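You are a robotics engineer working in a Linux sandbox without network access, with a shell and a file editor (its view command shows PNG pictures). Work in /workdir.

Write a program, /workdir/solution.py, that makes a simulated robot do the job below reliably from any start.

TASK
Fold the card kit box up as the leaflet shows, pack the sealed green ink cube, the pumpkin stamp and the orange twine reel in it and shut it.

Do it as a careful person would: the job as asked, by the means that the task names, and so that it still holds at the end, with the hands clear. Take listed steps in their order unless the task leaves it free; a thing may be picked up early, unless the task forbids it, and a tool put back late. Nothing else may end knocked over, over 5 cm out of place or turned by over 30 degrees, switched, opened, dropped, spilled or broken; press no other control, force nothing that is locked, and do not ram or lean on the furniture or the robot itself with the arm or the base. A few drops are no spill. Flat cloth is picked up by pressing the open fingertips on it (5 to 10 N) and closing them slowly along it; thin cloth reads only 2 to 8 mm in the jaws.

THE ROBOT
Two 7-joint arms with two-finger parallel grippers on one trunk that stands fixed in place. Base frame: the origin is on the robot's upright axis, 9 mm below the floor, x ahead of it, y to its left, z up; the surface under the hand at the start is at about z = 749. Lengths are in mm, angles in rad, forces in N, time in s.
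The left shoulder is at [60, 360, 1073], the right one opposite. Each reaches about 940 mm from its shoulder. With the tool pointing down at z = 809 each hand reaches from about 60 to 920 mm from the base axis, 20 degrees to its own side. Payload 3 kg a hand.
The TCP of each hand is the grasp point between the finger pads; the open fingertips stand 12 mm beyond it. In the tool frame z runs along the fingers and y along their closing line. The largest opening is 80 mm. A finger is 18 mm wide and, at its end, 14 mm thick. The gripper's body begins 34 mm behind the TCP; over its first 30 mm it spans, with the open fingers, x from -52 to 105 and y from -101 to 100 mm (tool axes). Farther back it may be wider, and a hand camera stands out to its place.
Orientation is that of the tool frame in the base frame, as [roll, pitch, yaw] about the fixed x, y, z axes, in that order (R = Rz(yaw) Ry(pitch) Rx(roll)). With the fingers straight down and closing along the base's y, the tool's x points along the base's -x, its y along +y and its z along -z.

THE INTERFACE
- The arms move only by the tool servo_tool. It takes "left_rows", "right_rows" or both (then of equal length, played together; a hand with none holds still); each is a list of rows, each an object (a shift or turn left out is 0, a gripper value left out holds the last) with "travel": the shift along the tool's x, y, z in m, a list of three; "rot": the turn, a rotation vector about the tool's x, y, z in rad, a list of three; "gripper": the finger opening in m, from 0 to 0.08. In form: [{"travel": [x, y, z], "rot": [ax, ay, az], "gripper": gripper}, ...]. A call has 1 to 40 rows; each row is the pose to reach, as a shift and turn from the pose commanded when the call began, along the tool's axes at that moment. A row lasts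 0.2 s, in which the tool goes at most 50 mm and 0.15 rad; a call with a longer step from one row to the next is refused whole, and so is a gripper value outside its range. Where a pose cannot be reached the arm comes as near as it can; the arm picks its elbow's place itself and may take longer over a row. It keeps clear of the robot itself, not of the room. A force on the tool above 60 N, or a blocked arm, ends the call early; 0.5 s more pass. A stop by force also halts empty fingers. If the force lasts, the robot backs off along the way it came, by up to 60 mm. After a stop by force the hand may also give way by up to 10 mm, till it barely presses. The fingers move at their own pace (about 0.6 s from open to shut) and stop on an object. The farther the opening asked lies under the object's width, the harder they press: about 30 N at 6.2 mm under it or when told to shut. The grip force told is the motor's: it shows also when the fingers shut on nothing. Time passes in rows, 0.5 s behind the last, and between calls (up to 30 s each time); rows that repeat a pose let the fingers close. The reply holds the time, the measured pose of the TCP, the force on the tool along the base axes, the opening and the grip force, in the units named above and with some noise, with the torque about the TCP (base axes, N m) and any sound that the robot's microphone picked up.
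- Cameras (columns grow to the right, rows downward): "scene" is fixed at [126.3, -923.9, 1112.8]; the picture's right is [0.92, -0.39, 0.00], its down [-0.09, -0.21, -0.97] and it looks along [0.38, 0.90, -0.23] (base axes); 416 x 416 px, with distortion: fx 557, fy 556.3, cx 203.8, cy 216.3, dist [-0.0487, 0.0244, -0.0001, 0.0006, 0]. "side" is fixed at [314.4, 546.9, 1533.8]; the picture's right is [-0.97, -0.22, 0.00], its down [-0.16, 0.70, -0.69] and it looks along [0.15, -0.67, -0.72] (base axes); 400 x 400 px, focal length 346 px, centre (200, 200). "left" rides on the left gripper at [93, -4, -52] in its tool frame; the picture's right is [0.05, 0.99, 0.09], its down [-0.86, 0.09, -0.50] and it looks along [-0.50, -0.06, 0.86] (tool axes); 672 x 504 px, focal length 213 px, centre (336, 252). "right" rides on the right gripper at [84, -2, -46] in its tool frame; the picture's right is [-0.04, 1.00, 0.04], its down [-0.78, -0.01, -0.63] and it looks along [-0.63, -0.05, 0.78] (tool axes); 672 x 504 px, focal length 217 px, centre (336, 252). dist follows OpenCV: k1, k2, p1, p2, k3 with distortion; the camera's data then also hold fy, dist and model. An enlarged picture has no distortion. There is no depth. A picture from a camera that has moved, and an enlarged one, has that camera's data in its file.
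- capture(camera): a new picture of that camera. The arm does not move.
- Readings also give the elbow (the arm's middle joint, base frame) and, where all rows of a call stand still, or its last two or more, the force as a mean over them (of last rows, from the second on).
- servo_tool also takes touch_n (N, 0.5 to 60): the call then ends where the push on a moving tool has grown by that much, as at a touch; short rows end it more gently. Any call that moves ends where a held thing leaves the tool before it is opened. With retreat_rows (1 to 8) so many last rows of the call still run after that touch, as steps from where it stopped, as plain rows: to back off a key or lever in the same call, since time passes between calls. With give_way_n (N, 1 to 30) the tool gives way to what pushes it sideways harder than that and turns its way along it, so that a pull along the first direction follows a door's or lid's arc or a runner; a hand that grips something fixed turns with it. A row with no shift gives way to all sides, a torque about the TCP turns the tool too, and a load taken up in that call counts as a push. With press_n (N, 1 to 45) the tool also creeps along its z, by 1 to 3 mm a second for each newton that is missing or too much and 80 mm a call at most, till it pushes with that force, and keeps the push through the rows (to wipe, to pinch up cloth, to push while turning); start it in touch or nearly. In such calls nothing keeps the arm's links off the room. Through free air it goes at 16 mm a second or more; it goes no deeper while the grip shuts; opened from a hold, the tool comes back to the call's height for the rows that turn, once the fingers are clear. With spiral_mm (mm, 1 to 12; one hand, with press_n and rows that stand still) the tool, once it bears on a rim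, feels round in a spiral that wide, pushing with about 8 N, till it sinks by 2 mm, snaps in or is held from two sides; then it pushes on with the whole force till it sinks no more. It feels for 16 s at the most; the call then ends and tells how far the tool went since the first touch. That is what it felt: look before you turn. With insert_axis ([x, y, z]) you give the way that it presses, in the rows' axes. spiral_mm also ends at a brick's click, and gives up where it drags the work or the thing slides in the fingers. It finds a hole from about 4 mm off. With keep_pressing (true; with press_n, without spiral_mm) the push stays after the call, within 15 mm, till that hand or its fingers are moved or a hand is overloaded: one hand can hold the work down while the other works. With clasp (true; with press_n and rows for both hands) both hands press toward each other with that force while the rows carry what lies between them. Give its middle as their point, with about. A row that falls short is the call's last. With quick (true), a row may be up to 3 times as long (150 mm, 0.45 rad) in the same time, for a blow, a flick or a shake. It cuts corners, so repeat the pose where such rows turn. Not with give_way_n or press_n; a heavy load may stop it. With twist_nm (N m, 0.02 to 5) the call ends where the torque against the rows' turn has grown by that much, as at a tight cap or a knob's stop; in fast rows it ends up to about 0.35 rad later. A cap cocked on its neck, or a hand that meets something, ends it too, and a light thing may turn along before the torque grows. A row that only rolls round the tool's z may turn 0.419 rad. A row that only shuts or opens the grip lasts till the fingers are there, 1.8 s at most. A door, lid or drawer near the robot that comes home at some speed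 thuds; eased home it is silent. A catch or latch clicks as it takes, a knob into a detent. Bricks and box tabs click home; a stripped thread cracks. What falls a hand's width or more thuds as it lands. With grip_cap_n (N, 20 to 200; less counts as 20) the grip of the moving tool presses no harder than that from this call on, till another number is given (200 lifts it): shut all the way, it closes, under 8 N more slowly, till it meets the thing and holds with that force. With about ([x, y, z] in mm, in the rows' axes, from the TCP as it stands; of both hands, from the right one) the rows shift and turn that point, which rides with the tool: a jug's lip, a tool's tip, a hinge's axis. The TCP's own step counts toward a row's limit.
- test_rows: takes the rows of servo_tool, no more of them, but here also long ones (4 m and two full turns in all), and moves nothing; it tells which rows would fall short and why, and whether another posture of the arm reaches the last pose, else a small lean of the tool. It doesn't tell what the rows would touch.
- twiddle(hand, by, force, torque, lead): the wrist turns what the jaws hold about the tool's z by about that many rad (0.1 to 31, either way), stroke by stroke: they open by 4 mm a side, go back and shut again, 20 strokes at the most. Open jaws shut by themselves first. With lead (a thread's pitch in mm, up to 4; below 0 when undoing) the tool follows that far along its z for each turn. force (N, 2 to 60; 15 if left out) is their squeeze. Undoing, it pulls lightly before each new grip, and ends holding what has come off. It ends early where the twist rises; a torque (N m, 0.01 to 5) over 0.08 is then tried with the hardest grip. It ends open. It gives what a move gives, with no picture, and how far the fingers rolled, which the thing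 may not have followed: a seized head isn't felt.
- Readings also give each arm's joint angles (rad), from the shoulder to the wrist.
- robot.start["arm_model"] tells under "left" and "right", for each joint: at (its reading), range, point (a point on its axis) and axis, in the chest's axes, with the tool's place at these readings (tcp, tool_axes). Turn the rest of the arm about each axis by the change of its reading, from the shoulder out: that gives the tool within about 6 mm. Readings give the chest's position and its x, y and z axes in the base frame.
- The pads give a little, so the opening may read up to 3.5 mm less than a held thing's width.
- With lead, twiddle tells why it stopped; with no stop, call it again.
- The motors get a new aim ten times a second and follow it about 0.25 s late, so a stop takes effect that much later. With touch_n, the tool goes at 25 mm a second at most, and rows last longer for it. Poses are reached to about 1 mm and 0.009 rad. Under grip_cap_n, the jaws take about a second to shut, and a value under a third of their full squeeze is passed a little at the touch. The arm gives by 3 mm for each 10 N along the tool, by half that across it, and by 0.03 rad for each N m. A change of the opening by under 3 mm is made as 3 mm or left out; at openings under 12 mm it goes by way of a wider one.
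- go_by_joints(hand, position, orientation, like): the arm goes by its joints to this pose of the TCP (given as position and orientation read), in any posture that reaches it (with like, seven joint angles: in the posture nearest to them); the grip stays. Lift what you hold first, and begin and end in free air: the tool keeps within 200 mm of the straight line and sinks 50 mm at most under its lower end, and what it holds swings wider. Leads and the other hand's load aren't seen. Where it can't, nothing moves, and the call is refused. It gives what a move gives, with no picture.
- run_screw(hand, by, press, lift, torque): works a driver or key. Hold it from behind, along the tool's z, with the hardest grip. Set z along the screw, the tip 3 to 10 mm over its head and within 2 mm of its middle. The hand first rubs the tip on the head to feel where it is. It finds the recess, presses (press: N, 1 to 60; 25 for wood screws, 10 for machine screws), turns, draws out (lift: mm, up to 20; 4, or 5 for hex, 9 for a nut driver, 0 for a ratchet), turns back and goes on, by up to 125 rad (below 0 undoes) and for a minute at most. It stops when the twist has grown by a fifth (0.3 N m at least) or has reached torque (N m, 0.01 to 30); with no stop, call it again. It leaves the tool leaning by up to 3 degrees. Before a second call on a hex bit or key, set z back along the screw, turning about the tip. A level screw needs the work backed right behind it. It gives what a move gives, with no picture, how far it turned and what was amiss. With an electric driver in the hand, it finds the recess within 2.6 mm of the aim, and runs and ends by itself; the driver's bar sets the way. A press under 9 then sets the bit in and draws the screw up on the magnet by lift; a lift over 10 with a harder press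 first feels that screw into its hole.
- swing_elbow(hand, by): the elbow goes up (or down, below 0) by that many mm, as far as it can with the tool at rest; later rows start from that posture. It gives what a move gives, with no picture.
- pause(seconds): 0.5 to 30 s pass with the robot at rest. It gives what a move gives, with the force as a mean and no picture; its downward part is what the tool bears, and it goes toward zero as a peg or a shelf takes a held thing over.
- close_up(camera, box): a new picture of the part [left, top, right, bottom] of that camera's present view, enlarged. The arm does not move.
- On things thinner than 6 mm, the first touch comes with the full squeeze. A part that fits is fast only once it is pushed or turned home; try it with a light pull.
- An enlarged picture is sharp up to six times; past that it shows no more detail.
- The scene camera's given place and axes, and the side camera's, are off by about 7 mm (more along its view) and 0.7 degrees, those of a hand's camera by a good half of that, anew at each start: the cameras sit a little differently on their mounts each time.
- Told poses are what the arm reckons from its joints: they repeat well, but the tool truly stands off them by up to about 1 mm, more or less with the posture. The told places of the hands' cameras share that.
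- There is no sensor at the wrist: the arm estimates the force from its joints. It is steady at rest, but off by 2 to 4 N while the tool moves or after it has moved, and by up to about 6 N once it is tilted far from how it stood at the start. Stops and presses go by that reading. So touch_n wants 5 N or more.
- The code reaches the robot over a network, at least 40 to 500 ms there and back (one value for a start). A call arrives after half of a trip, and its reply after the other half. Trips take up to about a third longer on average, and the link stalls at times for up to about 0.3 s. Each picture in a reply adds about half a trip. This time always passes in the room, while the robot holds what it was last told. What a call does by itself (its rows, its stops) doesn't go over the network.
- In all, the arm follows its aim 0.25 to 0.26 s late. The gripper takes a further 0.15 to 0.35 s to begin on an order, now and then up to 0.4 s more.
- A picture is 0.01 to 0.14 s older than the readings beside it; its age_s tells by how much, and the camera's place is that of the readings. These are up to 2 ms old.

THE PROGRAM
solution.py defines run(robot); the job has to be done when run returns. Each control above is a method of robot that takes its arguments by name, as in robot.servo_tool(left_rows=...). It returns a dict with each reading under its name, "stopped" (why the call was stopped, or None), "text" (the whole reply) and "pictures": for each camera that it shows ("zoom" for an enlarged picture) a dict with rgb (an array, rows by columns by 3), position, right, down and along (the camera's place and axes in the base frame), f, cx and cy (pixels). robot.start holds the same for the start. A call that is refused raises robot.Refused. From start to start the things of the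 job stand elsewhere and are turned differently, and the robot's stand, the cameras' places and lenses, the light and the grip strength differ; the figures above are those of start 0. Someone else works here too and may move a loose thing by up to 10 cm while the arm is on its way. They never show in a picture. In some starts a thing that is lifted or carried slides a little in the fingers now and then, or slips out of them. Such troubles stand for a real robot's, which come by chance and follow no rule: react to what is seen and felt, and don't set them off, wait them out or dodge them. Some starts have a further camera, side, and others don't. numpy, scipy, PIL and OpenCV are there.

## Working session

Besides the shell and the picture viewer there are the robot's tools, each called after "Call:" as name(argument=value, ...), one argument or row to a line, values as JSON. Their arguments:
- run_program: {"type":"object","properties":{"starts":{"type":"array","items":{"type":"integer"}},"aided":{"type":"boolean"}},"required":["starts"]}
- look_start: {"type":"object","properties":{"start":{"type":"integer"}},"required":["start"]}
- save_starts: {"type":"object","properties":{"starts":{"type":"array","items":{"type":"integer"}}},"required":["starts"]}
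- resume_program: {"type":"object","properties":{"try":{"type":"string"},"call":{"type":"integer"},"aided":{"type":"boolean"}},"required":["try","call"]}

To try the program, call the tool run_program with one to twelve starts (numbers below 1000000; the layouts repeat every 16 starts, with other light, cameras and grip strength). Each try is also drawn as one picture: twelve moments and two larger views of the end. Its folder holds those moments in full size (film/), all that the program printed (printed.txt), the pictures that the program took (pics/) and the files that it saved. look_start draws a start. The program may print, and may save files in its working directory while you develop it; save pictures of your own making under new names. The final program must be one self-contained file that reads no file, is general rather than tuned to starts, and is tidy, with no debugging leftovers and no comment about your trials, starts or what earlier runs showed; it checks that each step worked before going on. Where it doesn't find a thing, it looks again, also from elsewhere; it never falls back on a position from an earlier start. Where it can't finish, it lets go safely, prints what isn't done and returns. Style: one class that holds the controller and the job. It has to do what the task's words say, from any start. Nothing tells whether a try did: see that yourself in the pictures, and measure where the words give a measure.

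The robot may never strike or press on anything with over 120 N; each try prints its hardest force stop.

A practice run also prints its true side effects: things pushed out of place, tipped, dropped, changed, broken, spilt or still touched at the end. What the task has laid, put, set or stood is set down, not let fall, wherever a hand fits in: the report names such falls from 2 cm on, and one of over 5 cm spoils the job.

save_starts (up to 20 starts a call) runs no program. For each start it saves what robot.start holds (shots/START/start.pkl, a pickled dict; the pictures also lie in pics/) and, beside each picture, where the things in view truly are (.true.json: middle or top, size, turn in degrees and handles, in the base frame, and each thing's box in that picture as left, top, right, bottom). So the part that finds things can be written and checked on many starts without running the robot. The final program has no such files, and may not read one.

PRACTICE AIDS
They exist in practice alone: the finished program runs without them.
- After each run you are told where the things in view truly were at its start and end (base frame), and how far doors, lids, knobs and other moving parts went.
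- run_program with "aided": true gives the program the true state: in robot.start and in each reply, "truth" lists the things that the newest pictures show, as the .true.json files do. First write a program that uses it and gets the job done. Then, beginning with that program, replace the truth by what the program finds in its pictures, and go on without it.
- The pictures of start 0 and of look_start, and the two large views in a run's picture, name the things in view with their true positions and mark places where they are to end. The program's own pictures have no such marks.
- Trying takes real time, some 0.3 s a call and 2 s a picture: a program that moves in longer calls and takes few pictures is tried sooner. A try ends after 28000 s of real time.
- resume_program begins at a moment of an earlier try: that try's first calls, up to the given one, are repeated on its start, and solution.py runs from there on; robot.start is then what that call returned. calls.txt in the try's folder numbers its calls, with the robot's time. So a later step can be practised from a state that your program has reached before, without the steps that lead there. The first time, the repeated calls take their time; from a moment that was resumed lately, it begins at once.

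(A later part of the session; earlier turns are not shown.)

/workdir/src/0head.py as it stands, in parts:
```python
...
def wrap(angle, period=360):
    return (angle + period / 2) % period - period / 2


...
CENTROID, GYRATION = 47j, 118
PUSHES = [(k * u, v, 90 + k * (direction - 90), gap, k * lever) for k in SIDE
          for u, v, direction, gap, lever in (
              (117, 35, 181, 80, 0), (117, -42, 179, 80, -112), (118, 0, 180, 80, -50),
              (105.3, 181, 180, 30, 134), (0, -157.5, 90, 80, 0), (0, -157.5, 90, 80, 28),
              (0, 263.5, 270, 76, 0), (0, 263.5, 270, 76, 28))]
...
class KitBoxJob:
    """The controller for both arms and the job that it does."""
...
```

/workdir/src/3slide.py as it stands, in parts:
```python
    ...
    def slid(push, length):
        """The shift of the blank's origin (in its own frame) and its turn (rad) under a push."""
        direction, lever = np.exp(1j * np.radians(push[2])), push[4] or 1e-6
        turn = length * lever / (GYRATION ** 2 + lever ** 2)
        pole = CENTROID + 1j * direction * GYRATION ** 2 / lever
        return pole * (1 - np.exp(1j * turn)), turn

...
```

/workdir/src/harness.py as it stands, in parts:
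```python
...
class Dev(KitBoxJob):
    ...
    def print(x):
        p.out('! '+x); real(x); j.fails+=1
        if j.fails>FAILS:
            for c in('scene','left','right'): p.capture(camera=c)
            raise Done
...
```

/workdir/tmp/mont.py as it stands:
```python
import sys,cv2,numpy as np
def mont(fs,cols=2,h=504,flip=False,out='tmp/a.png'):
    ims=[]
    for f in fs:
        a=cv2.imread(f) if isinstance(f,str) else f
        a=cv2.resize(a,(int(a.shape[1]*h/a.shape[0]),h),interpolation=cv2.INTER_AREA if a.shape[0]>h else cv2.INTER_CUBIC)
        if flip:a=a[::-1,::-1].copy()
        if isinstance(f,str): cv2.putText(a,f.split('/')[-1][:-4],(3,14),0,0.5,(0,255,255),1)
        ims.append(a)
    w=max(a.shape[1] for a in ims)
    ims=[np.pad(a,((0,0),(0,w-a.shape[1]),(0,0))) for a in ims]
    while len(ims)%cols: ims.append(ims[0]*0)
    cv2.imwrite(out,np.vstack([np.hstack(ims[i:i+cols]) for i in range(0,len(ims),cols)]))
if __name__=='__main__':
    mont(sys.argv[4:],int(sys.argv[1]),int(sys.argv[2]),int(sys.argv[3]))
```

Call:
resume_program(
  try="074_start16",
  call=183,
  aided=true,
)

```text
start 16: the program ran to its end; ended at 358 s after 21 calls; force stops 0; side effects: none; picture: runs/076_start16/film.png
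truly, at the start (base frame, mm): card kit box middle [541.0, -25.0, 750.0], turned 88.0 degrees; sealed green ink cube middle [331.0, -232.0, 762.0], turned -106.0 degrees; card kit box inside top [539.0, -25.0, 752.0], turned 88.0 degrees; pumpkin stamp middle [395.0, -218.0, 765.0], turned 114.0 degrees; orange twine reel middle [465.0, -275.0, 766.0], turned -67.0 degrees; kit goods tray middle [404.0, -236.0, 754.0], turned 66.0 degrees; card kit box right lid wing middle [372.0, 68.0, 750.0], turned to 0.0 degrees (shut 90.0, open 0.0); card kit box right back ear middle [458.0, 75.0, 750.0], turned to 0.0 degrees (shut 90.0, open 0.0); card kit box lid middle [372.0, -19.0, 750.0], turned to -0.0 degrees (shut 90.0, open 0.0); card kit box back wall middle [454.0, -22.0, 750.0], turned to -0.0 degrees (shut 90.0, open 0.0); card kit box left side middle [537.0, -122.0, 750.0], turned to 0.0 degrees (shut 90.0, open 0.0); card kit box left back ear middle [451.0, -119.0, 750.0], turned to 0.0 degrees (shut 90.0, open 0.0); card kit box lid flap middle [294.0, -16.0, 750.0], turned to 0.0 degrees (shut 90.0, open 0.0); card kit box right side middle [544.0, 72.0, 750.0], turned to 0.0 degrees (shut 90.0, open 0.0); card kit box left front ear middle [626.0, -126.0, 750.0], turned to -0.0 degrees (shut 90.0, open 0.0); card kit box left lid wing middle [366.0, -106.0, 750.0], turned to 0.0 degrees (shut 90.0, open 0.0)
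truly, at the end (base frame, mm): card kit box middle [524.0, 150.0, 750.0], turned 0.0 degrees; sealed green ink cube middle [331.0, -232.0, 762.0], turned -106.0 degrees; card kit box inside top [524.0, 152.0, 752.0], turned 0.0 degrees; pumpkin stamp middle [395.0, -218.0, 765.0], turned 114.0 degrees; orange twine reel middle [465.0, -275.0, 766.0], turned -67.0 degrees; card kit box wall top middle [524.0, 86.0, 792.0], turned to 80.0 degrees (shut 90.0, open 0.0); card kit box inner wall middle [524.0, 90.0, 772.0], turned to 98.9 degrees (shut 90.0, open 0.0); card kit box front wall middle [524.0, 83.0, 771.0], turned to 89.4 degrees (shut 90.0, open 0.0); card kit box left front ear middle [473.0, 87.0, 771.0], turned to 89.5 degrees (shut 90.0, open 0.0); card kit box right front ear middle [576.0, 86.0, 771.0], turned to 89.5 degrees (shut 90.0, open 0.0); card kit box lid middle [525.0, 319.0, 750.0], turned to 0.0 degrees (shut 90.0, open 0.0); card kit box back wall middle [525.0, 237.0, 750.0], turned to -0.0 degrees (shut 90.0, open 0.0); card kit box left back ear middle [467.0, 226.0, 771.0], turned to 57.3 degrees (shut 90.0, open 0.0); card kit box left side middle [447.0, 150.0, 771.0], turned to 88.5 degrees (shut 90.0, open 0.0); card kit box right side middle [602.0, 150.0, 771.0], turned to 88.5 degrees (shut 90.0, open 0.0); card kit box right back ear middle [582.0, 225.0, 771.0], turned to 58.4 degrees (shut 90.0, open 0.0)
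truly, parts that move: card kit box right lid wing turns from 90 (shut) to 0 (open) degrees: 0 at the start, 0 to 0 on the way, 0 at the end; card kit box right back ear turns from 90 (shut) to 0 (open) degrees: 0 at the start, 0 to 110.6 on the way, 58.4 at the end; card kit box lid turns from 90 (shut) to 0 (open) degrees: -0 at the start, -0 to 0.1 on the way, 0 at the end; card kit box back wall turns from 90 (shut) to 0 (open) degrees: -0 at the start, -0.2 to 0.1 on the way, -0 at the end; card kit box left side turns from 90 (shut) to 0 (open) degrees: 0 at the start, 0 to 113.5 on the way, 88.5 at the end; card kit box left back ear turns from 90 (shut) to 0 (open) degrees: 0 at the start, 0 to 108.3 on the way, 57.3 at the end; card kit box lid flap turns from 90 (shut) to 0 (open) degrees: 0 at the start, 0 to 0 on the way, 0 at the end; card kit box right side turns from 90 (shut) to 0 (open) degrees: 0 at the start, 0 to 116.5 on the way, 88.5 at the end
```

```bash
cd /workdir && tmp/s 076 16 '^# 5' 40
```

```text
== 16
# 5 ff() call 161 t317 elbow0
162 roll H31 r[-81 -160 48] F[1 0 0] g79 | Rs=88 Ls=54 Rfe=84 Lfe=60 Rbe=58 Lbe=58 fw=39 wt=3 iw=12 box[520 141 750 0 0] tray[404 
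163 roll H32 r[-84 -70 51] F[-1 -4 1] g80 | Rfe=89 Lfe=85 fw=82 iw=16
164 roll H32 r[-47 -62 51] F[-3 -5 3] g80 | Ls=92 Lfe=90 fw=91 wt=9 iw=24
165 roll H31 r[-45 -51 45] F[-13 -12 16] g78 | wt=83 iw=14
166 roll H31 r[-40 -26 43] F[-3 -3 1] g80 | wt=81 iw=27
167 releas l[48 28 25] F[0 3 -3] g56 | Rs=92 iw=31 box[520 142 752 1 2]
168 releas l[56 37 75] F[-1 2 -3] g56 | Rs=87 Ls=87 fw=85 box[522 143 750 1 0]
169 hold l[-0 162 82] F[-2 1 0] g60 | iw=33
170 press l[-0 161 24] F[-2 1 1] g60 |
171 press l[-0 162 16] F[-1 2 20] g59 |
172 lock H20 r[ 2 -73 53] F[-2 5 4] g80 | wt=76 iw=40
173 lock H21 r[ 2 -52 47] F[0 -1 2] g31 | wt=79 iw=38
174 lock H21 r[ 2 -53 24] F[-1 0 3] g28 | Rs=89 fw=88 wt=93 iw=59
175 releas l[-1 161 23] F[-4 0 -2] g60 |
176 releas l[-2 162 88] F[0 1 -2] g60 | Ls=89 box[522 141 750 1 0]
177 lock r[ 2 -62 23] F[1 0 2] g27 |
178 lock r[ 3 -63 23] F[0 0 3] g9 | fw=90 wt=72 iw=108 box[525 149 750 0 0]
179 lock r[ 3 -63 15] F[-4 -7 25] g9 | wt=80 iw=100
! heard: click, click
180 lock r[ 3 -62 16] F[1 -1 0] g9 |
181 lock r[ 3 -62 16] F[1 -1 0] g79 |
182 lock r[ 1 -62 83] F[0 -1 -1] g79 |
# 6 tuck_back_ears() call 182 t358 elbow562
# end t358 elbow0
```

```bash
cd /workdir
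./mk fails=2
```

```text
dry 525,130: 771 s, 436 calls; lay_out:774 noik 0 left; roll_inner_wall:944 hands 3 ; release:311 hands 1 ; fold_lid_rims:1090 hands 2 ; raise_lid:1117 elbow -597 ; lower_lid:1280 arms -5 j6-j7
```

Call:
run_program(
  starts=[25,27,28,29,30,31],
  aided=true,
)

```text
start 25: the program ran to its end; ended at 1135 s after 583 calls; force stops 0; side effects: none; picture: runs/077_start25/film.png
truly, at the start (base frame, mm): card kit box middle [621.0, 130.0, 736.0], turned -90.0 degrees; sealed green ink cube middle [604.0, -118.0, 748.0], turned -161.0 degrees; card kit box inside top [623.0, 130.0, 737.0], turned -90.0 degrees; pumpkin stamp middle [670.0, -144.0, 750.0], turned 156.0 degrees; orange twine reel middle [737.0, -171.0, 751.0], turned -106.0 degrees; card kit box left front ear middle [533.0, 228.0, 736.0], turned to -0.0 degrees (shut 90.0, open 0.0); card kit box front wall middle [534.0, 131.0, 736.0], turned to -0.0 degrees (shut 90.0, open 0.0); card kit box wall top middle [510.0, 131.0, 736.0], turned to -0.0 degrees (shut 90.0, open 0.0); card kit box inner wall middle [486.0, 131.0, 736.0], turned to 0.0 degrees (shut 90.0, open 0.0); card kit box left side middle [622.0, 227.0, 736.0], turned to 0.0 degrees (shut 90.0, open 0.0); card kit box right front ear middle [532.0, 34.0, 736.0], turned to -0.0 degrees (shut 90.0, open 0.0); card kit box right side middle [620.0, 33.0, 736.0], turned to 0.0 degrees (shut 90.0, open 0.0); card kit box left back ear middle [708.0, 227.0, 736.0], turned to 0.0 degrees (shut 90.0, open 0.0); card kit box back wall middle [708.0, 130.0, 736.0], turned to -0.0 degrees (shut 90.0, open 0.0); card kit box right back ear middle [707.0, 33.0, 736.0], turned to 0.0 degrees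 (shut 90.0, open 0.0); card kit box left lid wing middle [793.0, 216.0, 736.0], turned to 0.0 degrees (shut 90.0, open 0.0)
truly, at the end (base frame, mm): card kit box middle [545.0, 132.0, 736.0], turned -10.0 degrees; pumpkin stamp middle [501.0, 132.0, 749.0], turned 168.0 degrees; orange twine reel middle [584.0, 114.0, 750.0], turned 179.0 degrees; card kit box wall top middle [534.0, 69.0, 777.0], turned to 79.9 degrees (shut 90.0, open 0.0); card kit box lid flap middle [535.0, 78.0, 762.0], turned to 91.9 degrees (shut 90.0, open 0.0); card kit box inner wall middle [534.0, 73.0, 758.0], turned to 98.9 degrees (shut 90.0, open 0.0); card kit box front wall middle [533.0, 66.0, 756.0], turned to 89.4 degrees (shut 90.0, open 0.0); card kit box lid middle [546.0, 138.0, 778.0], turned to 90.9 degrees (shut 90.0, open 0.0); card kit box left front ear middle [483.0, 78.0, 757.0], turned to 89.5 degrees (shut 90.0, open 0.0); card kit box left lid wing middle [474.0, 148.0, 762.0], turned to 87.0 degrees (shut 90.0, open 0.0); card kit box right lid wing middle [617.0, 122.0, 762.0], turned to 87.0 degrees (shut 90.0, open 0.0); card kit box left side middle [469.0, 145.0, 756.0], turned to 88.8 degrees (shut 90.0, open 0.0); card kit box right side middle [621.0, 118.0, 756.0], turned to 88.8 degrees (shut 90.0, open 0.0); card kit box back wall middle [557.0, 198.0, 756.0], turned to 88.3 degrees (shut 90.0, open 0.0); card kit box left back ear middle [503.0, 203.0, 756.0], turned to 90.0 degrees (shut 90.0, open 0.0); card kit box right back ear middle [609.0, 184.0, 756.0], turned to 89.9 degrees (shut 90.0, open 0.0)
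truly, parts that move: card kit box left front ear turns from 90 (shut) to 0 (open) degrees: -0 at the start, -0 to 115.3 on the way, 89.5 at the end; card kit box front wall turns from 90 (shut) to 0 (open) degrees: -0 at the start, -0 to 90.8 on the way, 89.4 at the end; card kit box wall top turns from 90 (shut) to 0 (open) degrees: -0 at the start, -0 to 98.1 on the way, 79.9 at the end; card kit box inner wall turns from 90 (shut) to 0 (open) degrees: 0 at the start, -9.4 to 107.9 on the way, 98.9 at the end; card kit box left side turns from 90 (shut) to 0 (open) degrees: 0 at the start, 0 to 112.4 on the way, 88.8 at the end; card kit box right front ear turns from 90 (shut) to 0 (open) degrees: -0 at the start, -0 to 113.9 on the way, 89.5 at the end; card kit box right side turns from 90 (shut) to 0 (open) degrees: 0 at the start, 0 to 115.7 on the way, 88.8 at the end; card kit box left back ear turns from 90 (shut) to 0 (open) degrees: 0 at the start, 0 to 160.5 on the way, 90 at the end
lay_out: the blank did not come to its work place
The box is folded, packed and shut.

start 27: the program ran to its end; ended at 623 s after 388 calls; force stops 0; side effects: none; picture: runs/077_start27/film.png
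truly, at the start (base frame, mm): card kit box middle [459.0, 304.0, 747.0], turned 37.0 degrees; sealed green ink cube middle [571.0, -87.0, 759.0], turned -88.0 degrees; card kit box inside top [458.0, 305.0, 748.0], turned 37.0 degrees; pumpkin stamp middle [568.0, 7.0, 761.0], turned 43.0 degrees; orange twine reel middle [512.0, 78.0, 761.0], turned 34.0 degrees; kit goods tray middle [559.0, -2.0, 751.0], turned -162.0 degrees; card kit box right back ear middle [484.0, 432.0, 747.0], turned to 0.0 degrees (shut 90.0, open 0.0); card kit box right lid wing middle [424.0, 494.0, 747.0], turned to 0.0 degrees (shut 90.0, open 0.0); card kit box left front ear middle [436.0, 175.0, 747.0], turned to -0.0 degrees (shut 90.0, open 0.0); card kit box right side middle [537.0, 363.0, 747.0], turned to 0.0 degrees (shut 90.0, open 0.0); card kit box back wall middle [406.0, 373.0, 747.0], turned to -0.0 degrees (shut 90.0, open 0.0); card kit box lid middle [356.0, 439.0, 747.0], turned to -0.0 degrees (shut 90.0, open 0.0); card kit box inner wall middle [541.0, 197.0, 747.0], turned to 0.0 degrees (shut 90.0, open 0.0); card kit box wall top middle [527.0, 216.0, 747.0], turned to -0.0 degrees (shut 90.0, open 0.0); card kit box lid flap middle [309.0, 500.0, 747.0], turned to 0.0 degrees (shut 90.0, open 0.0); card kit box front wall middle [512.0, 235.0, 747.0], turned to -0.0 degrees (shut 90.0, open 0.0)
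truly, at the end (base frame, mm): card kit box middle [472.0, 226.0, 747.0], turned -8.0 degrees; sealed green ink cube middle [475.0, 254.0, 758.0], turned -98.0 degrees; card kit box inside top [472.0, 227.0, 748.0], turned -8.0 degrees; pumpkin stamp middle [432.0, 220.0, 760.0], turned -6.0 degrees; orange twine reel middle [511.0, 213.0, 760.0], turned -39.0 degrees; card kit box wall top middle [463.0, 163.0, 788.0], turned to 80.1 degrees (shut 90.0, open 0.0); card kit box lid flap middle [464.0, 170.0, 773.0], turned to 91.4 degrees (shut 90.0, open 0.0); card kit box inner wall middle [463.0, 166.0, 769.0], turned to 98.8 degrees (shut 90.0, open 0.0); card kit box front wall middle [463.0, 159.0, 767.0], turned to 89.4 degrees (shut 90.0, open 0.0); card kit box lid middle [472.0, 230.0, 788.0], turned to 88.8 degrees (shut 90.0, open 0.0); card kit box right front ear middle [514.0, 156.0, 768.0], turned to 89.5 degrees (shut 90.0, open 0.0); card kit box left front ear middle [412.0, 170.0, 768.0], turned to 89.5 degrees (shut 90.0, open 0.0); card kit box right lid wing middle [544.0, 217.0, 773.0], turned to 87.0 degrees (shut 90.0, open 0.0); card kit box left lid wing middle [400.0, 237.0, 773.0], turned to 87.0 degrees (shut 90.0, open 0.0); card kit box right side middle [548.0, 215.0, 767.0], turned to 88.8 degrees (shut 90.0, open 0.0); card kit box left side middle [396.0, 236.0, 767.0], turned to 88.8 degrees (shut 90.0, open 0.0)
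truly, parts that move: card kit box right back ear turns from 90 (shut) to 0 (open) degrees: 0 at the start, 0 to 161.6 on the way, 90 at the end; card kit box right lid wing turns from 90 (shut) to 0 (open) degrees: 0 at the start, 0 to 91.2 on the way, 87 at the end; card kit box left front ear turns from 90 (shut) to 0 (open) degrees: -0 at the start, -0 to 114.1 on the way, 89.5 at the end; card kit box right side turns from 90 (shut) to 0 (open) degrees: 0 at the start, 0 to 113.8 on the way, 88.8 at the end; card kit box back wall turns from 90 (shut) to 0 (open) degrees: -0 at the start, -0.3 to 90.7 on the way, 90.6 at the end; card kit box lid turns from 90 (shut) to 0 (open) degrees: -0 at the start, -0 to 88.8 on the way, 88.8 at the end; card kit box inner wall turns from 90 (shut) to 0 (open) degrees: 0 at the start, -9.2 to 108.4 on the way, 98.8 at the end; card kit box wall top turns from 90 (shut) to 0 (open) degrees: -0 at the start, -0 to 98.2 on the way, 80.1 at the end
The box is folded, packed and shut.

start 28: the program ran to its end; ended at 706 s after 426 calls; force stops 0; side effects: none; picture: runs/077_start28/film.png
truly, at the start (base frame, mm): card kit box middle [564.0, 126.0, 745.0], turned -39.0 degrees; sealed green ink cube middle [609.0, -121.0, 758.0], turned 119.0 degrees; card kit box inside top [565.0, 127.0, 747.0], turned -39.0 degrees; pumpkin stamp middle [561.0, -209.0, 760.0], turned 137.0 degrees; orange twine reel middle [514.0, -264.0, 760.0], turned -36.0 degrees; kit goods tray middle [567.0, -196.0, 749.0], turned -24.0 degrees; card kit box back wall middle [619.0, 194.0, 745.0], turned to -0.0 degrees (shut 90.0, open 0.0); card kit box right back ear middle [694.0, 133.0, 745.0], turned to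 0.0 degrees (shut 90.0, open 0.0); card kit box lid middle [670.0, 258.0, 745.0], turned to -0.0 degrees (shut 90.0, open 0.0); card kit box right side middle [640.0, 65.0, 745.0], turned to 0.0 degrees (shut 90.0, open 0.0); card kit box right lid wing middle [740.0, 206.0, 745.0], turned to 0.0 degrees (shut 90.0, open 0.0); card kit box left back ear middle [542.0, 254.0, 745.0], turned to 0.0 degrees (shut 90.0, open 0.0); card kit box left side middle [488.0, 186.0, 745.0], turned to 0.0 degrees (shut 90.0, open 0.0); card kit box left lid wing middle [603.0, 315.0, 745.0], turned to 0.0 degrees (shut 90.0, open 0.0); card kit box front wall middle [510.0, 58.0, 745.0], turned to -0.0 degrees (shut 90.0, open 0.0); card kit box lid flap middle [718.0, 319.0, 745.0], turned to 0.0 degrees (shut 90.0, open 0.0)
truly, at the end (base frame, mm): card kit box middle [528.0, 149.0, 745.0], turned -7.0 degrees; sealed green ink cube middle [532.0, 177.0, 757.0], turned 82.0 degrees; card kit box inside top [529.0, 151.0, 747.0], turned -7.0 degrees; pumpkin stamp middle [489.0, 143.0, 759.0], turned 172.0 degrees; orange twine reel middle [566.0, 138.0, 759.0], turned -106.0 degrees; card kit box wall top middle [520.0, 86.0, 787.0], turned to 81.7 degrees (shut 90.0, open 0.0); card kit box lid flap middle [521.0, 95.0, 769.0], turned to 91.8 degrees (shut 90.0, open 0.0); card kit box inner wall middle [521.0, 90.0, 767.0], turned to 97.2 degrees (shut 90.0, open 0.0); card kit box front wall middle [520.0, 83.0, 766.0], turned to 89.3 degrees (shut 90.0, open 0.0); card kit box lid middle [529.0, 155.0, 786.0], turned to 91.5 degrees (shut 90.0, open 0.0); card kit box left front ear middle [470.0, 93.0, 766.0], turned to 89.5 degrees (shut 90.0, open 0.0); card kit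 box right front ear middle [571.0, 80.0, 766.0], turned to 89.5 degrees (shut 90.0, open 0.0); card kit box left lid wing middle [457.0, 162.0, 771.0], turned to 87.1 degrees (shut 90.0, open 0.0); card kit box right lid wing middle [601.0, 143.0, 771.0], turned to 87.1 degrees (shut 90.0, open 0.0); card kit box left side middle [452.0, 159.0, 766.0], turned to 88.9 degrees (shut 90.0, open 0.0); card kit box right side middle [605.0, 139.0, 766.0], turned to 88.9 degrees (shut 90.0, open 0.0)
truly, parts that move: card kit box back wall turns from 90 (shut) to 0 (open) degrees: -0 at the start, -0.3 to 90.8 on the way, 88.7 at the end; card kit box right back ear turns from 90 (shut) to 0 (open) degrees: 0 at the start, 0 to 162.9 on the way, 90.4 at the end; card kit box lid turns from 90 (shut) to 0 (open) degrees: -0 at the start, -1 to 91.5 on the way, 91.5 at the end; card kit box right side turns from 90 (shut) to 0 (open) degrees: 0 at the start, 0 to 114.7 on the way, 88.9 at the end; card kit box right lid wing turns from 90 (shut) to 0 (open) degrees: 0 at the start, 0 to 91.7 on the way, 87.1 at the end; card kit box left back ear turns from 90 (shut) to 0 (open) degrees: 0 at the start, 0 to 161.7 on the way, 90.4 at the end; card kit box left side turns from 90 (shut) to 0 (open) degrees: 0 at the start, 0 to 116 on the way, 88.9 at the end; card kit box left lid wing turns from 90 (shut) to 0 (open) degrees: 0 at the start, -0.1 to 88.4 on the way, 87.1 at the end
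The box is folded, packed and shut.

start 29: the program ran to its end; ended at 676 s after 424 calls; force stops 0; side effects: none; picture: runs/077_start29/film.png
truly, at the start (base frame, mm): card kit box middle [575.0, 30.0, 737.0], turned -63.0 degrees; sealed green ink cube middle [702.0, -214.0, 750.0], turned -37.0 degrees; card kit box inside top [577.0, 31.0, 739.0], turned -63.0 degrees; pumpkin stamp middle [661.0, -258.0, 752.0], turned -4.0 degrees; orange twine reel middle [586.0, -296.0, 752.0], turned -136.0 degrees; card kit box left side middle [531.0, 117.0, 737.0], turned to 0.0 degrees (shut 90.0, open 0.0); card kit box left back ear middle [608.0, 156.0, 737.0], turned to 0.0 degrees (shut 90.0, open 0.0); card kit box left front ear middle [452.0, 76.0, 737.0], turned to -0.0 degrees (shut 90.0, open 0.0); card kit box back wall middle [653.0, 71.0, 737.0], turned to -0.0 degrees (shut 90.0, open 0.0); card kit box front wall middle [498.0, -10.0, 737.0], turned to -0.0 degrees (shut 90.0, open 0.0); card kit box left lid wing middle [688.0, 187.0, 737.0], turned to 0.0 degrees (shut 90.0, open 0.0); card kit box wall top middle [476.0, -21.0, 737.0], turned to -0.0 degrees (shut 90.0, open 0.0); kit goods tray middle [658.0, -267.0, 741.0], turned -54.0 degrees; card kit box inner wall middle [456.0, -31.0, 737.0], turned to 0.0 degrees (shut 90.0, open 0.0); card kit box lid middle [726.0, 108.0, 737.0], turned to -0.0 degrees (shut 90.0, open 0.0); card kit box right front ear middle [541.0, -96.0, 737.0], turned to -0.0 degrees (shut 90.0, open 0.0)
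truly, at the end (base frame, mm): card kit box middle [529.0, 135.0, 737.0], turned -8.0 degrees; sealed green ink cube middle [532.0, 163.0, 749.0], turned -8.0 degrees; card kit box inside top [529.0, 136.0, 739.0], turned -8.0 degrees; pumpkin stamp middle [486.0, 130.0, 751.0], turned -9.0 degrees; orange twine reel middle [568.0, 123.0, 751.0], turned 159.0 degrees; card kit box wall top middle [520.0, 72.0, 779.0], turned to 80.8 degrees (shut 90.0, open 0.0); card kit box lid flap middle [521.0, 80.0, 763.0], turned to 91.6 degrees (shut 90.0, open 0.0); card kit box inner wall middle [520.0, 76.0, 759.0], turned to 98.1 degrees (shut 90.0, open 0.0); card kit box front wall middle [519.0, 68.0, 758.0], turned to 89.3 degrees (shut 90.0, open 0.0); card kit box lid middle [529.0, 140.0, 778.0], turned to 90.9 degrees (shut 90.0, open 0.0); card kit box left front ear middle [469.0, 79.0, 758.0], turned to 89.5 degrees (shut 90.0, open 0.0); card kit box right front ear middle [571.0, 65.0, 758.0], turned to 89.5 degrees (shut 90.0, open 0.0); card kit box left lid wing middle [457.0, 148.0, 763.0], turned to 87.0 degrees (shut 90.0, open 0.0); card kit box right lid wing middle [601.0, 128.0, 763.0], turned to 87.0 degrees (shut 90.0, open 0.0); card kit box left side middle [452.0, 145.0, 758.0], turned to 88.8 degrees (shut 90.0, open 0.0); card kit box right side middle [605.0, 124.0, 758.0], turned to 88.8 degrees (shut 90.0, open 0.0)
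truly, parts that move: card kit box left side turns from 90 (shut) to 0 (open) degrees: 0 at the start, 0 to 117.2 on the way, 88.8 at the end; card kit box left back ear turns from 90 (shut) to 0 (open) degrees: 0 at the start, 0 to 162.9 on the way, 91.3 at the end; card kit box left front ear turns from 90 (shut) to 0 (open) degrees: -0 at the start, -0 to 113.4 on the way, 89.5 at the end; card kit box back wall turns from 90 (shut) to 0 (open) degrees: -0 at the start, -0.3 to 90.8 on the way, 88.8 at the end; card kit box front wall turns from 90 (shut) to 0 (open) degrees: -0 at the start, -0 to 90.8 on the way, 89.3 at the end; card kit box left lid wing turns from 90 (shut) to 0 (open) degrees: 0 at the start, 0 to 89.9 on the way, 87 at the end; card kit box wall top turns from 90 (shut) to 0 (open) degrees: -0 at the start, -0 to 98.1 on the way, 80.8 at the end; card kit box inner wall turns from 90 (shut) to 0 (open) degrees: 0 at the start, -8.8 to 108.1 on the way, 98.1 at the end
The box is folded, packed and shut.

start 30: the program ran to its end; ended at 742 s after 436 calls; force stops 0; side effects: none; picture: runs/077_start30/film.png
truly, at the start (base frame, mm): card kit box middle [498.0, 215.0, 743.0], turned -70.0 degrees; sealed green ink cube middle [488.0, -161.0, 756.0], turned -31.0 degrees; card kit box inside top [499.0, 216.0, 744.0], turned -70.0 degrees; pumpkin stamp middle [438.0, -97.0, 758.0], turned -159.0 degrees; orange twine reel middle [410.0, -28.0, 759.0], turned -68.0 degrees; card kit box left back ear middle [545.0, 336.0, 743.0], turned to 0.0 degrees (shut 90.0, open 0.0); card kit box back wall middle [580.0, 245.0, 743.0], turned to -0.0 degrees (shut 90.0, open 0.0); card kit box left side middle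 [464.0, 306.0, 743.0], turned to 0.0 degrees (shut 90.0, open 0.0); card kit box left lid wing middle [629.0, 356.0, 743.0], turned to 0.0 degrees (shut 90.0, open 0.0); card kit box lid middle [657.0, 274.0, 743.0], turned to -0.0 degrees (shut 90.0, open 0.0); kit goods tray middle [447.0, -108.0, 747.0], turned -146.0 degrees; card kit box right back ear middle [613.0, 154.0, 743.0], turned to 0.0 degrees (shut 90.0, open 0.0); card kit box right lid wing middle [689.0, 193.0, 743.0], turned to 0.0 degrees (shut 90.0, open 0.0); card kit box right side middle [532.0, 124.0, 743.0], turned to 0.0 degrees (shut 90.0, open 0.0); card kit box left front ear middle [381.0, 275.0, 743.0], turned to -0.0 degrees (shut 90.0, open 0.0); card kit box front wall middle [416.0, 185.0, 743.0], turned to -0.0 degrees (shut 90.0, open 0.0)
truly, at the end (base frame, mm): card kit box middle [522.0, 134.0, 743.0], turned -7.0 degrees; sealed green ink cube middle [526.0, 163.0, 755.0], turned -7.0 degrees; card kit box inside top [522.0, 135.0, 744.0], turned -7.0 degrees; pumpkin stamp middle [481.0, 126.0, 756.0], turned 173.0 degrees; orange twine reel middle [562.0, 121.0, 758.0], turned -131.0 degrees; card kit box wall top middle [514.0, 70.0, 784.0], turned to 79.5 degrees (shut 90.0, open 0.0); card kit box lid flap middle [515.0, 78.0, 768.0], turned to 91.9 degrees (shut 90.0, open 0.0); card kit box inner wall middle [515.0, 74.0, 765.0], turned to 99.3 degrees (shut 90.0, open 0.0); card kit box front wall middle [514.0, 67.0, 763.0], turned to 89.4 degrees (shut 90.0, open 0.0); card kit box lid middle [523.0, 138.0, 784.0], turned to 89.0 degrees (shut 90.0, open 0.0); card kit box right front ear middle [565.0, 64.0, 764.0], turned to 89.5 degrees (shut 90.0, open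 0.0); card kit box left front ear middle [464.0, 77.0, 764.0], turned to 89.5 degrees (shut 90.0, open 0.0); card kit box right lid wing middle [595.0, 126.0, 769.0], turned to 87.0 degrees (shut 90.0, open 0.0); card kit box left lid wing middle [450.0, 144.0, 769.0], turned to 87.0 degrees (shut 90.0, open 0.0); card kit box right side middle [599.0, 124.0, 763.0], turned to 88.9 degrees (shut 90.0, open 0.0); card kit box left side middle [446.0, 143.0, 763.0], turned to 88.9 degrees (shut 90.0, open 0.0)
truly, parts that move: card kit box left back ear turns from 90 (shut) to 0 (open) degrees: 0 at the start, 0 to 163.8 on the way, 90 at the end; card kit box back wall turns from 90 (shut) to 0 (open) degrees: -0 at the start, -0.5 to 91.1 on the way, 90.6 at the end; card kit box left side turns from 90 (shut) to 0 (open) degrees: 0 at the start, 0 to 120.4 on the way, 88.9 at the end; card kit box left lid wing turns from 90 (shut) to 0 (open) degrees: 0 at the start, -0.1 to 91.1 on the way, 87 at the end; card kit box lid turns from 90 (shut) to 0 (open) degrees: -0 at the start, -2.5 to 89 on the way, 89 at the end; card kit box right back ear turns from 90 (shut) to 0 (open) degrees: 0 at the start, 0 to 161.5 on the way, 90 at the end; card kit box right lid wing turns from 90 (shut) to 0 (open) degrees: 0 at the start, 0 to 91.4 on the way, 87 at the end; card kit box right side turns from 90 (shut) to 0 (open) degrees: 0 at the start, 0 to 110.5 on the way, 88.9 at the end
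The box is folded, packed and shut.

start 31: the program ran to its end; ended at 838 s after 459 calls; force stops 1, the hardest at 60 N; side effects: none; picture: runs/077_start31/film.png
truly, at the start (base frame, mm): card kit box middle [494.0, 188.0, 747.0], turned -109.0 degrees; sealed green ink cube middle [606.0, -89.0, 760.0], turned -26.0 degrees; card kit box inside top [496.0, 188.0, 749.0], turned -109.0 degrees; pumpkin stamp middle [545.0, -109.0, 762.0], turned 109.0 degrees; orange twine reel middle [487.0, -180.0, 763.0], turned 60.0 degrees; card kit box left side middle [526.0, 280.0, 747.0], turned to 0.0 degrees (shut 90.0, open 0.0); card kit box left back ear middle [607.0, 252.0, 747.0], turned to 0.0 degrees (shut 90.0, open 0.0); card kit box left front ear middle [441.0, 309.0, 747.0], turned to -0.0 degrees (shut 90.0, open 0.0); card kit box back wall middle [576.0, 160.0, 747.0], turned to -0.0 degrees (shut 90.0, open 0.0); card kit box front wall middle [411.0, 217.0, 747.0], turned to -0.0 degrees (shut 90.0, open 0.0); kit goods tray middle [559.0, -119.0, 752.0], turned -51.0 degrees; card kit box wall top middle [389.0, 224.0, 747.0], turned to -0.0 degrees (shut 90.0, open 0.0); card kit box inner wall middle [367.0, 232.0, 747.0], turned to 0.0 degrees (shut 90.0, open 0.0); card kit box left lid wing middle [685.0, 215.0, 747.0], turned to 0.0 degrees (shut 90.0, open 0.0); card kit box right side middle [462.0, 96.0, 747.0], turned to 0.0 degrees (shut 90.0, open 0.0); card kit box lid middle [654.0, 133.0, 747.0], turned to -0.0 degrees (shut 90.0, open 0.0)
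truly, at the end (base frame, mm): card kit box middle [524.0, 133.0, 747.0], turned -9.0 degrees; sealed green ink cube middle [528.0, 159.0, 759.0], turned 83.0 degrees; card kit box inside top [524.0, 135.0, 749.0], turned -9.0 degrees; pumpkin stamp middle [482.0, 128.0, 761.0], turned 169.0 degrees; orange twine reel middle [561.0, 121.0, 762.0], turned 18.0 degrees; card kit box wall top middle [514.0, 70.0, 789.0], turned to 80.7 degrees (shut 90.0, open 0.0); card kit box lid flap middle [515.0, 79.0, 774.0], turned to 92.1 degrees (shut 90.0, open 0.0); card kit box inner wall middle [514.0, 74.0, 769.0], turned to 98.1 degrees (shut 90.0, open 0.0); card kit box front wall middle [513.0, 67.0, 768.0], turned to 89.3 degrees (shut 90.0, open 0.0); card kit box lid middle [525.0, 139.0, 789.0], turned to 91.4 degrees (shut 90.0, open 0.0); card kit box right front ear middle [564.0, 62.0, 768.0], turned to 89.5 degrees (shut 90.0, open 0.0); card kit box left front ear middle [463.0, 78.0, 768.0], turned to 89.5 degrees (shut 90.0, open 0.0); card kit box right lid wing middle [596.0, 125.0, 774.0], turned to 87.0 degrees (shut 90.0, open 0.0); card kit box left lid wing middle [452.0, 148.0, 774.0], turned to 87.0 degrees (shut 90.0, open 0.0); card kit box right side middle [600.0, 121.0, 768.0], turned to 88.8 degrees (shut 90.0, open 0.0); card kit box left side middle [448.0, 145.0, 768.0], turned to 88.8 degrees (shut 90.0, open 0.0)
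truly, parts that move: card kit box left side turns from 90 (shut) to 0 (open) degrees: 0 at the start, 0 to 118.7 on the way, 88.8 at the end; card kit box left back ear turns from 90 (shut) to 0 (open) degrees: 0 at the start, 0 to 163.5 on the way, 90.8 at the end; card kit box left front ear turns from 90 (shut) to 0 (open) degrees: -0 at the start, -0 to 116.6 on the way, 89.5 at the end; card kit box back wall turns from 90 (shut) to 0 (open) degrees: -0 at the start, -0.3 to 90.8 on the way, 87.9 at the end; card kit box front wall turns from 90 (shut) to 0 (open) degrees: -0 at the start, -0 to 90.6 on the way, 89.3 at the end; card kit box wall top turns from 90 (shut) to 0 (open) degrees: -0 at the start, -0 to 98 on the way, 80.7 at the end; card kit box inner wall turns from 90 (shut) to 0 (open) degrees: 0 at the start, -8.7 to 108.5 on the way, 98.1 at the end; card kit box left lid wing turns from 90 (shut) to 0 (open) degrees: 0 at the start, 0 to 88.6 on the way, 87 at the end
fold_front: stopped in row 1 (left hand): the force on the tool passed its limit at 60 N (the readings are from after the stop); the commanded pose is now the measured one
The box is folded, packed and shut.
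```

```bash
cd /workdir && W=150 tmp/l 077 '^!' | grep -v click; sed -n '1,/^# 1/p' runs/077_start25/log.txt | grep -E 'plan|box\[' | sed -E 's/.*F(\[[^]]*\]).*box/\1/; s/~ plan//' | cut -c1-110 | paste -sd' ' | fold -w 4000; tmp/c 077 31 'stopped in row' 6 1
```

```text
== 077_start25
! lay_out: the blank did not come to its work place
! The box is folded, packed and shut.
== 077_start27
! The box is folded, packed and shut.
== 077_start28
! The box is folded, packed and shut.
== 077_start29
! The box is folded, packed and shut.
== 077_start30
! The box is folded, packed and shut.
== 077_start31
! stopped in row 1 (left hand): the force on the tool passed its limit at 60 N (the readings are from after the stop); the commanded pose is now the m
! fold_front: stopped in row 1 (left hand): the force on the tool passed its limit at 60 N (the readings are from after the stop); the commanded pose 
! The box is folded, packed and shut.
[0 0 -2][621 130 736 -90 0] cube[604 -118 748 -161 0] stamp[670 -144 750 156 0] reel[737 -171 751 -106 0] tray  (542+130j) [(-117, -42, 112, 51), (117, 35, 0, 276), (-117, -42, 112, 162), (0, 263.5, 28, 153), (105.3, 181, [-1 0 -1][626 91 736 -80 0]  (542+130j) [(117, 35, 0, 276), (-117, -42, 112, 162), (0, 263.5, 28, 153), (105.3, 181, 134, 96)] [0 -1 0][594 268 736 -80 0] [0 -1 0][576 364 736 -80 0]  (542+130j) [(-117, -42, 112, 221), (0, 263.5, 28, 136), (117, 35, 0, 89), (105.3, 181, 134, 46)] [0 -1 -1][651 270 736 -41 0] [-1 1 -1][681 257 736 -31 0]  (542+130j) [(117, -42, -112, 35), (117, 35, 0, 57), (0, 263.5, 28, 200), (-118, 0, 50, 17), (105.3, 181, 134, [-1 1 -2][658 273 736 -38 0]  (542+130j) [(118, 0, -50, 21), (-117, -42, 112, 63), (0, 263.5, 28, 153), (117, 35, 0, 96), (105.3, 181, 134, [-1 0 -1][641 287 736 -42 0]  (542+130j) [(117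, 35, 0, 40), (0, 263.5, 28, 242), (0, -157.5, 28, 82), (0, 263.5, 28, 46)] [1 -2 -2][610 315 736 -42 0]  (542+130j) [(0, 263.5, 28, 242), (0, -157.5, 28, 82), (0, 263.5, 28, 51)] [-1 2 -1][535 174 736 -28 0] [-1 1 -2][499 119 736 -27 0]  (542+130j) [(-105.3, 181, -134, 96), (-117, 35, 0, 26), (105.3, 181, 134, 136), (0, -157.5, 28, 96), (0, 263. [0 0 -1][523 97 736 -47 0]  (542+130j) [(105.3, 181, 134, 127), (0, 263.5, 28, 30), (0, -157.5, 0, 190), (0, 263.5, 28, 144), (-105.3, 18 [1 1 -2][483 114 736 -20 0]  (542+130j) [(-105.3, 181, -134, 221), (118, 0, -50, 253), (-117, -42, 112, 288), (105.3, 181, 134, 144), (-11 [-1 -1 -1][525 71 736 -55 0] [0 0 -1][529 53 736 -65 0]  (542+130j) [(0, 263.5, 28, 3), (0, 263.5, 28, 3), (105.3, 181, 134, 13), (0, 263.5, 0, 13), (105.3, 181, 134, [0 0 -1][527 51 736 -65 0]  (542+130j) [(0, 263.5, 28, 3), (105.3, 181, 134, 13), (0, 263.5, 0, 13), (105.3, 181, 134, 153)] [1 1 -2][522 49 736 -65 0]  (542+130j) [(105.3, 181, 134, 57), (117, -42, -112, 136), (118, 0, -50, 89), (105.3, 181, 134, 104), (-118, 0 [0 -1 -1][510 65 736 -53 0]  (542+130j) [(117, -42, -112, 127), (118, 0, -50, 89), (105.3, 181, 134, 104), (-118, 0, 50, 190), (105.3, 181 [-1 0 -1][477 156 736 -81 0]  (542+130j) [(118, 0, -50, 111), (105.3, 181, 134, 96), (-118, 0, 50, 190), (105.3, 181, 134, 171), (0, 263.5, [0 0 0][473 268 736 -100 0]  (542+130j) [(105.3, 181, 134, 82), (-118, 0, 50, 200), (105.3, 181, 134, 144), (-117, 35, 0, 17), (105.3, 181 [0 -1 -1][468 293 736 -82 0]  (542+130j) [(-118, 0, 50, 210), (105.3, 181, 134, 153), (0, -157.5, 28, 40), (0, 263.5, 28, 30)] [-1 0 -2][548 136 736 -50 0] [0 0 -1][567 117 736 -45 0]  (542+130j) [(105.3, 181, 134, 153), (-117, 35, 0, 17), (105.3, 181, 134, 30)] [0 1 -1][513 138 736 -14 0]  (542+130j) [(0, -157.5, 28, 136), (0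, 263.5, 0, 127)] [0 0 -1][531 264 736 1 0]  (542+130j) [(-117, 35, 0, 10), (0, 263.5, 0, 127)] [-1 0 -1][542 265 736 1 0]  (542+130j) [(0, 263.5, 0, 127)] [-1 1 -1][548 138 736 1 0]
== 31
218 crease_front_wall:914 H33 r[-24.5 -131.4 19.8] F[0 -1 0] g59.4 w-1.0 |
219 crease_front_wall:915 H33 r[-25. -119.4 42.8] F[1 -2 -3] g10.6 w-1.0 | fw=22 wt=27 iw=7
220 crease_front_wall:918 H32 r[-25.1 -118.6 42.4] F[-1 2 -1] g3.0 w-1.0 | fw=20 wt=33 iw=16
221 crease_front_wall:921 H37 r[-25.8 -74.3 81.7] F[0 -6 -8] g3.0 w-0.9 | Rs=57 Ls=58 Rfe=85 Lfe=85 fw=82 wt=2 iw=-9 bw=4 box[513 199 752 0 4]
222 crease_front_wall:923 H39 r[-25.6 -96.6 76.] F[-2 4 -12] g3.0 w-0.9 | Rfe=68 Lfe=68 fw=56 wt=11 iw=1
223 crease_front_wall:924 r[-24.5 -96. 73.5] F[2 -2 0] g39.9 w-0.9 | Rfe=63 Lfe=62 fw=46 wt=14 bw=0 box[510 202 747 0 0]
! stopped in row 1 (left hand):  at 60 N 
```

View /workdir/runs/077_start27/film.png

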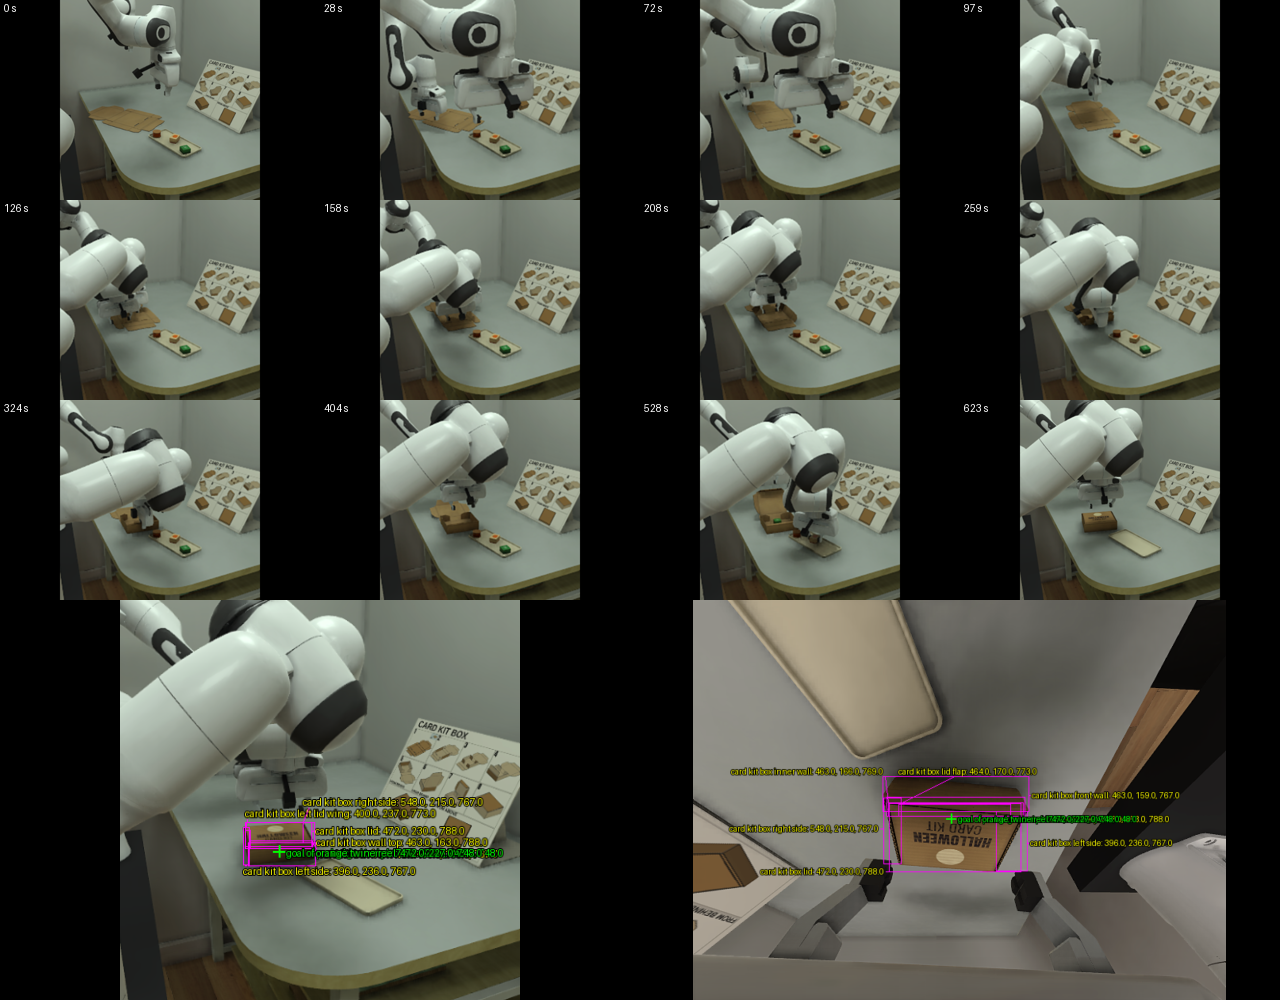

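```bash
cd /workdir && cat tmp/off.py | head -30 && cat > tmp/t21.py <<'E'
from off import *
import re,glob,collections
D=collections.defaultdict(list)
for f in sorted(glob.glob('/workdir/runs/07[2-7]*/log.txt')):
    pose=None; cur=None
    for l in open(f):
        if l.startswith('# 1') or l.startswith('~ plan'):
            if cur and pose is not None:
                (u,v,lev,L),p0=cur; push=[p for p in PUSHES if (p[0],p[1],p[4])==(u,v,lev)][0]
                sh,t=KitBoxJob.slid(push,L); d=complex(*(pose[:2]-p0[:2]))*np.exp(-1j*np.radians(p0[2])); k=np.sign(lev) or np.sign(u) or 1
                c=d+CENTROID*(np.exp(1j*np.radians(pose[2]-p0[2]))-1)-(sh+CENTROID*(np.exp(1j*t)-1))
                if L>60: D[abs(u),v,abs(lev)].append(f"{L}:{k*np.degrees(t):.0f}/{k*wrap(pose[2]-p0[2]):.0f}({abs(c):.0f})")
            cur=None
            if l.startswith('# 1'): break
            cur=(eval(l[l.index('['):])[0],pose)
        m=re.search(r'box\[([^]]*)\]',l)
        if m: a=np.array(m[1].split(),float); pose=a[[0,1,3]]
for k,v in D.items(): print(k,' '.join(sorted(set(v),key=lambda s:int(s.split(':')[0]))))
E
cd tmp && python3 t21.py
```

```text
"""offline use of the vision code on saved pictures"""
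import sys,pickle,time; sys.path.insert(0,'/workdir/tmp'); from ld import *
from mont import mont
exec(''.join(open(f).read() for f in sorted(glob.glob('/workdir/src/[0-8]*.py'))))
np.set_printoptions(precision=2,suppress=True,linewidth=200)
class FR:
    def __init__(s): s.start=pickle.load(open('/workdir/shots/1/start.pkl','rb'))
    def capture(s,camera): return {'pictures':{camera:s.p}}
def mkjob(): return KitBoxJob(FR())
def view(j,f,S=None):
    h='left' if 'left' in f else 'right'; j.robot.p=p=pic(f)
    if S is not None:
        def err(z):
            R=Rotation.from_euler('xyz',z['st'][h+'_orientation']).as_matrix(); return np.linalg.norm(z['st'][h+'_position']+R@[88,0,-48]-p['position'])+.01*abs(z['n']-int(f.split('/')[-1][:3]))
        j.state=dict(j.state,**min(S.values(),key=err)['st'])
    v=j.snap(h); v['rgb']=p['rgb']; return v
def overlay(j,v,solids):
    m=j.silhouette([j.project(v,s) for s in solids],v['warm'].shape); im=np.clip(v['rgb']/j.white[v['hand']]*1.2,0,255).astype('u1')
    im[np.isnan(v['warm'])]//=np.array([2,2,1],'u1'); im[m>cv2.erode(m,None)]=(0,255,0); return im[:,:,::-1].copy()
import base64
def load(d):
    """list of (call, entry, picture file) of a run"""
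    S=json.load(open(d+'/states.json'))['pics']; fs=sorted(glob.glob(d+'/pics/*[th].png'))[2:]; ks=[k for k in sorted(S,key=int) if S[k]['cam'] in END]
    assert len(fs)==len(ks),(len(fs),len(ks))
    return {int(k):(S[k],f) for k,f in zip(ks,fs)}
def jobat(P,n,cls=None):
    """job as it was at capture n; its captures replay the saved pictures from there"""
    j=(cls or KitBoxJob)(FR()); e=P[n][0]; j.__dict__.update(pickle.loads(base64.b64decode(e['job']))); j.state=dict(j.state,**e['state']); j.T=P.get(n+1,P[n])[0]['T']
    pics={P[k][0]['cam']:pic(P[k][1]) for k in(n+1,n) if k in P}; j.pics=pics
    j.robot.capture=lambda camera:{'pictures':{camera:pics[camera]}}
(117, 35, 0) 69:-0/-0(1) 76:0/0(2) 89:0/0(0) 96:-0/-0(1) 104:-0/-0(104) 104:-0/-1(1) 104:0/-1(4) 136:0/1(1) 136:0/0(0) 210:0/0(1) 276:0/0(3) 276:0/0(6) 288:0/-13(25) 288:-0/-1(2) 300:-0/-0(3) 300:-0/-0(1)
(117, -42, 112) 63:15/12(8) 63:15/13(4) 69:17/14(8) 76:18/16(5) 76:18/17(3) 76:18/15(8) 76:18/0(40) 96:23/20(8) 127:31/28(9) 127:31/28(8) 153:37/32(10) 171:41/34(19) 190:46/39(17) 190:46/43(16) 200:48/42(15) 200:48/43(14) 210:51/41(27) 221:54/49(20) 221:54/43(23) 231:56/47(25)
(105.3, 181, 134) 63:15/13(4) 63:15/13(5) 69:17/13(11) 69:17/15(6) 76:18/15(10) 76:18/15(7) 82:20/18(6) 82:20/16(8) 82:20/16(10) 89:21/18(11) 96:23/20(7) 96:23/20(11) 127:31/27(12) 136:33/28(13) 136:33/29(12) 153:37/31(18) 171:41/31(21) 181:44/39(14) 181:44/34(23) 200:48/35(27) 221:53/42(27) 221:53/45(20) 221:53/45(26) 231:56/47(26) 242:58/48(26) 276:66/56(35)
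(0, -157.5, 28) 82:9/9(4) 89:10/10(5) 111:12/13(9) 127:14/14(5) 136:15/0(128) 136:15/15(6) 136:15/15(9) 144:16/15(5) 153:17/16(3) 171:19/18(6)
(0, 263.5, 28) 63:7/7(1) 69:8/7(1) 89:10/9(4) 104:11/11(4) 104:11/12(6) 104:11/11(1) 111:12/12(5) 111:12/11(4) 119:13/13(4) 127:14/14(2) 136:15/14(7) 153:17/16(2) 162:18/18(4) 181:20/17(7) 242:26/15(15)
(0, 263.5, 0) 127:0/0(4) 136:0/0(2)
(118, 0, 50) 63:11/11(3) 82:14/14(5) 89:16/15(2) 96:17/17(10) 96:17/17(7) 111:19/19(6) 210:37/37(11)
```

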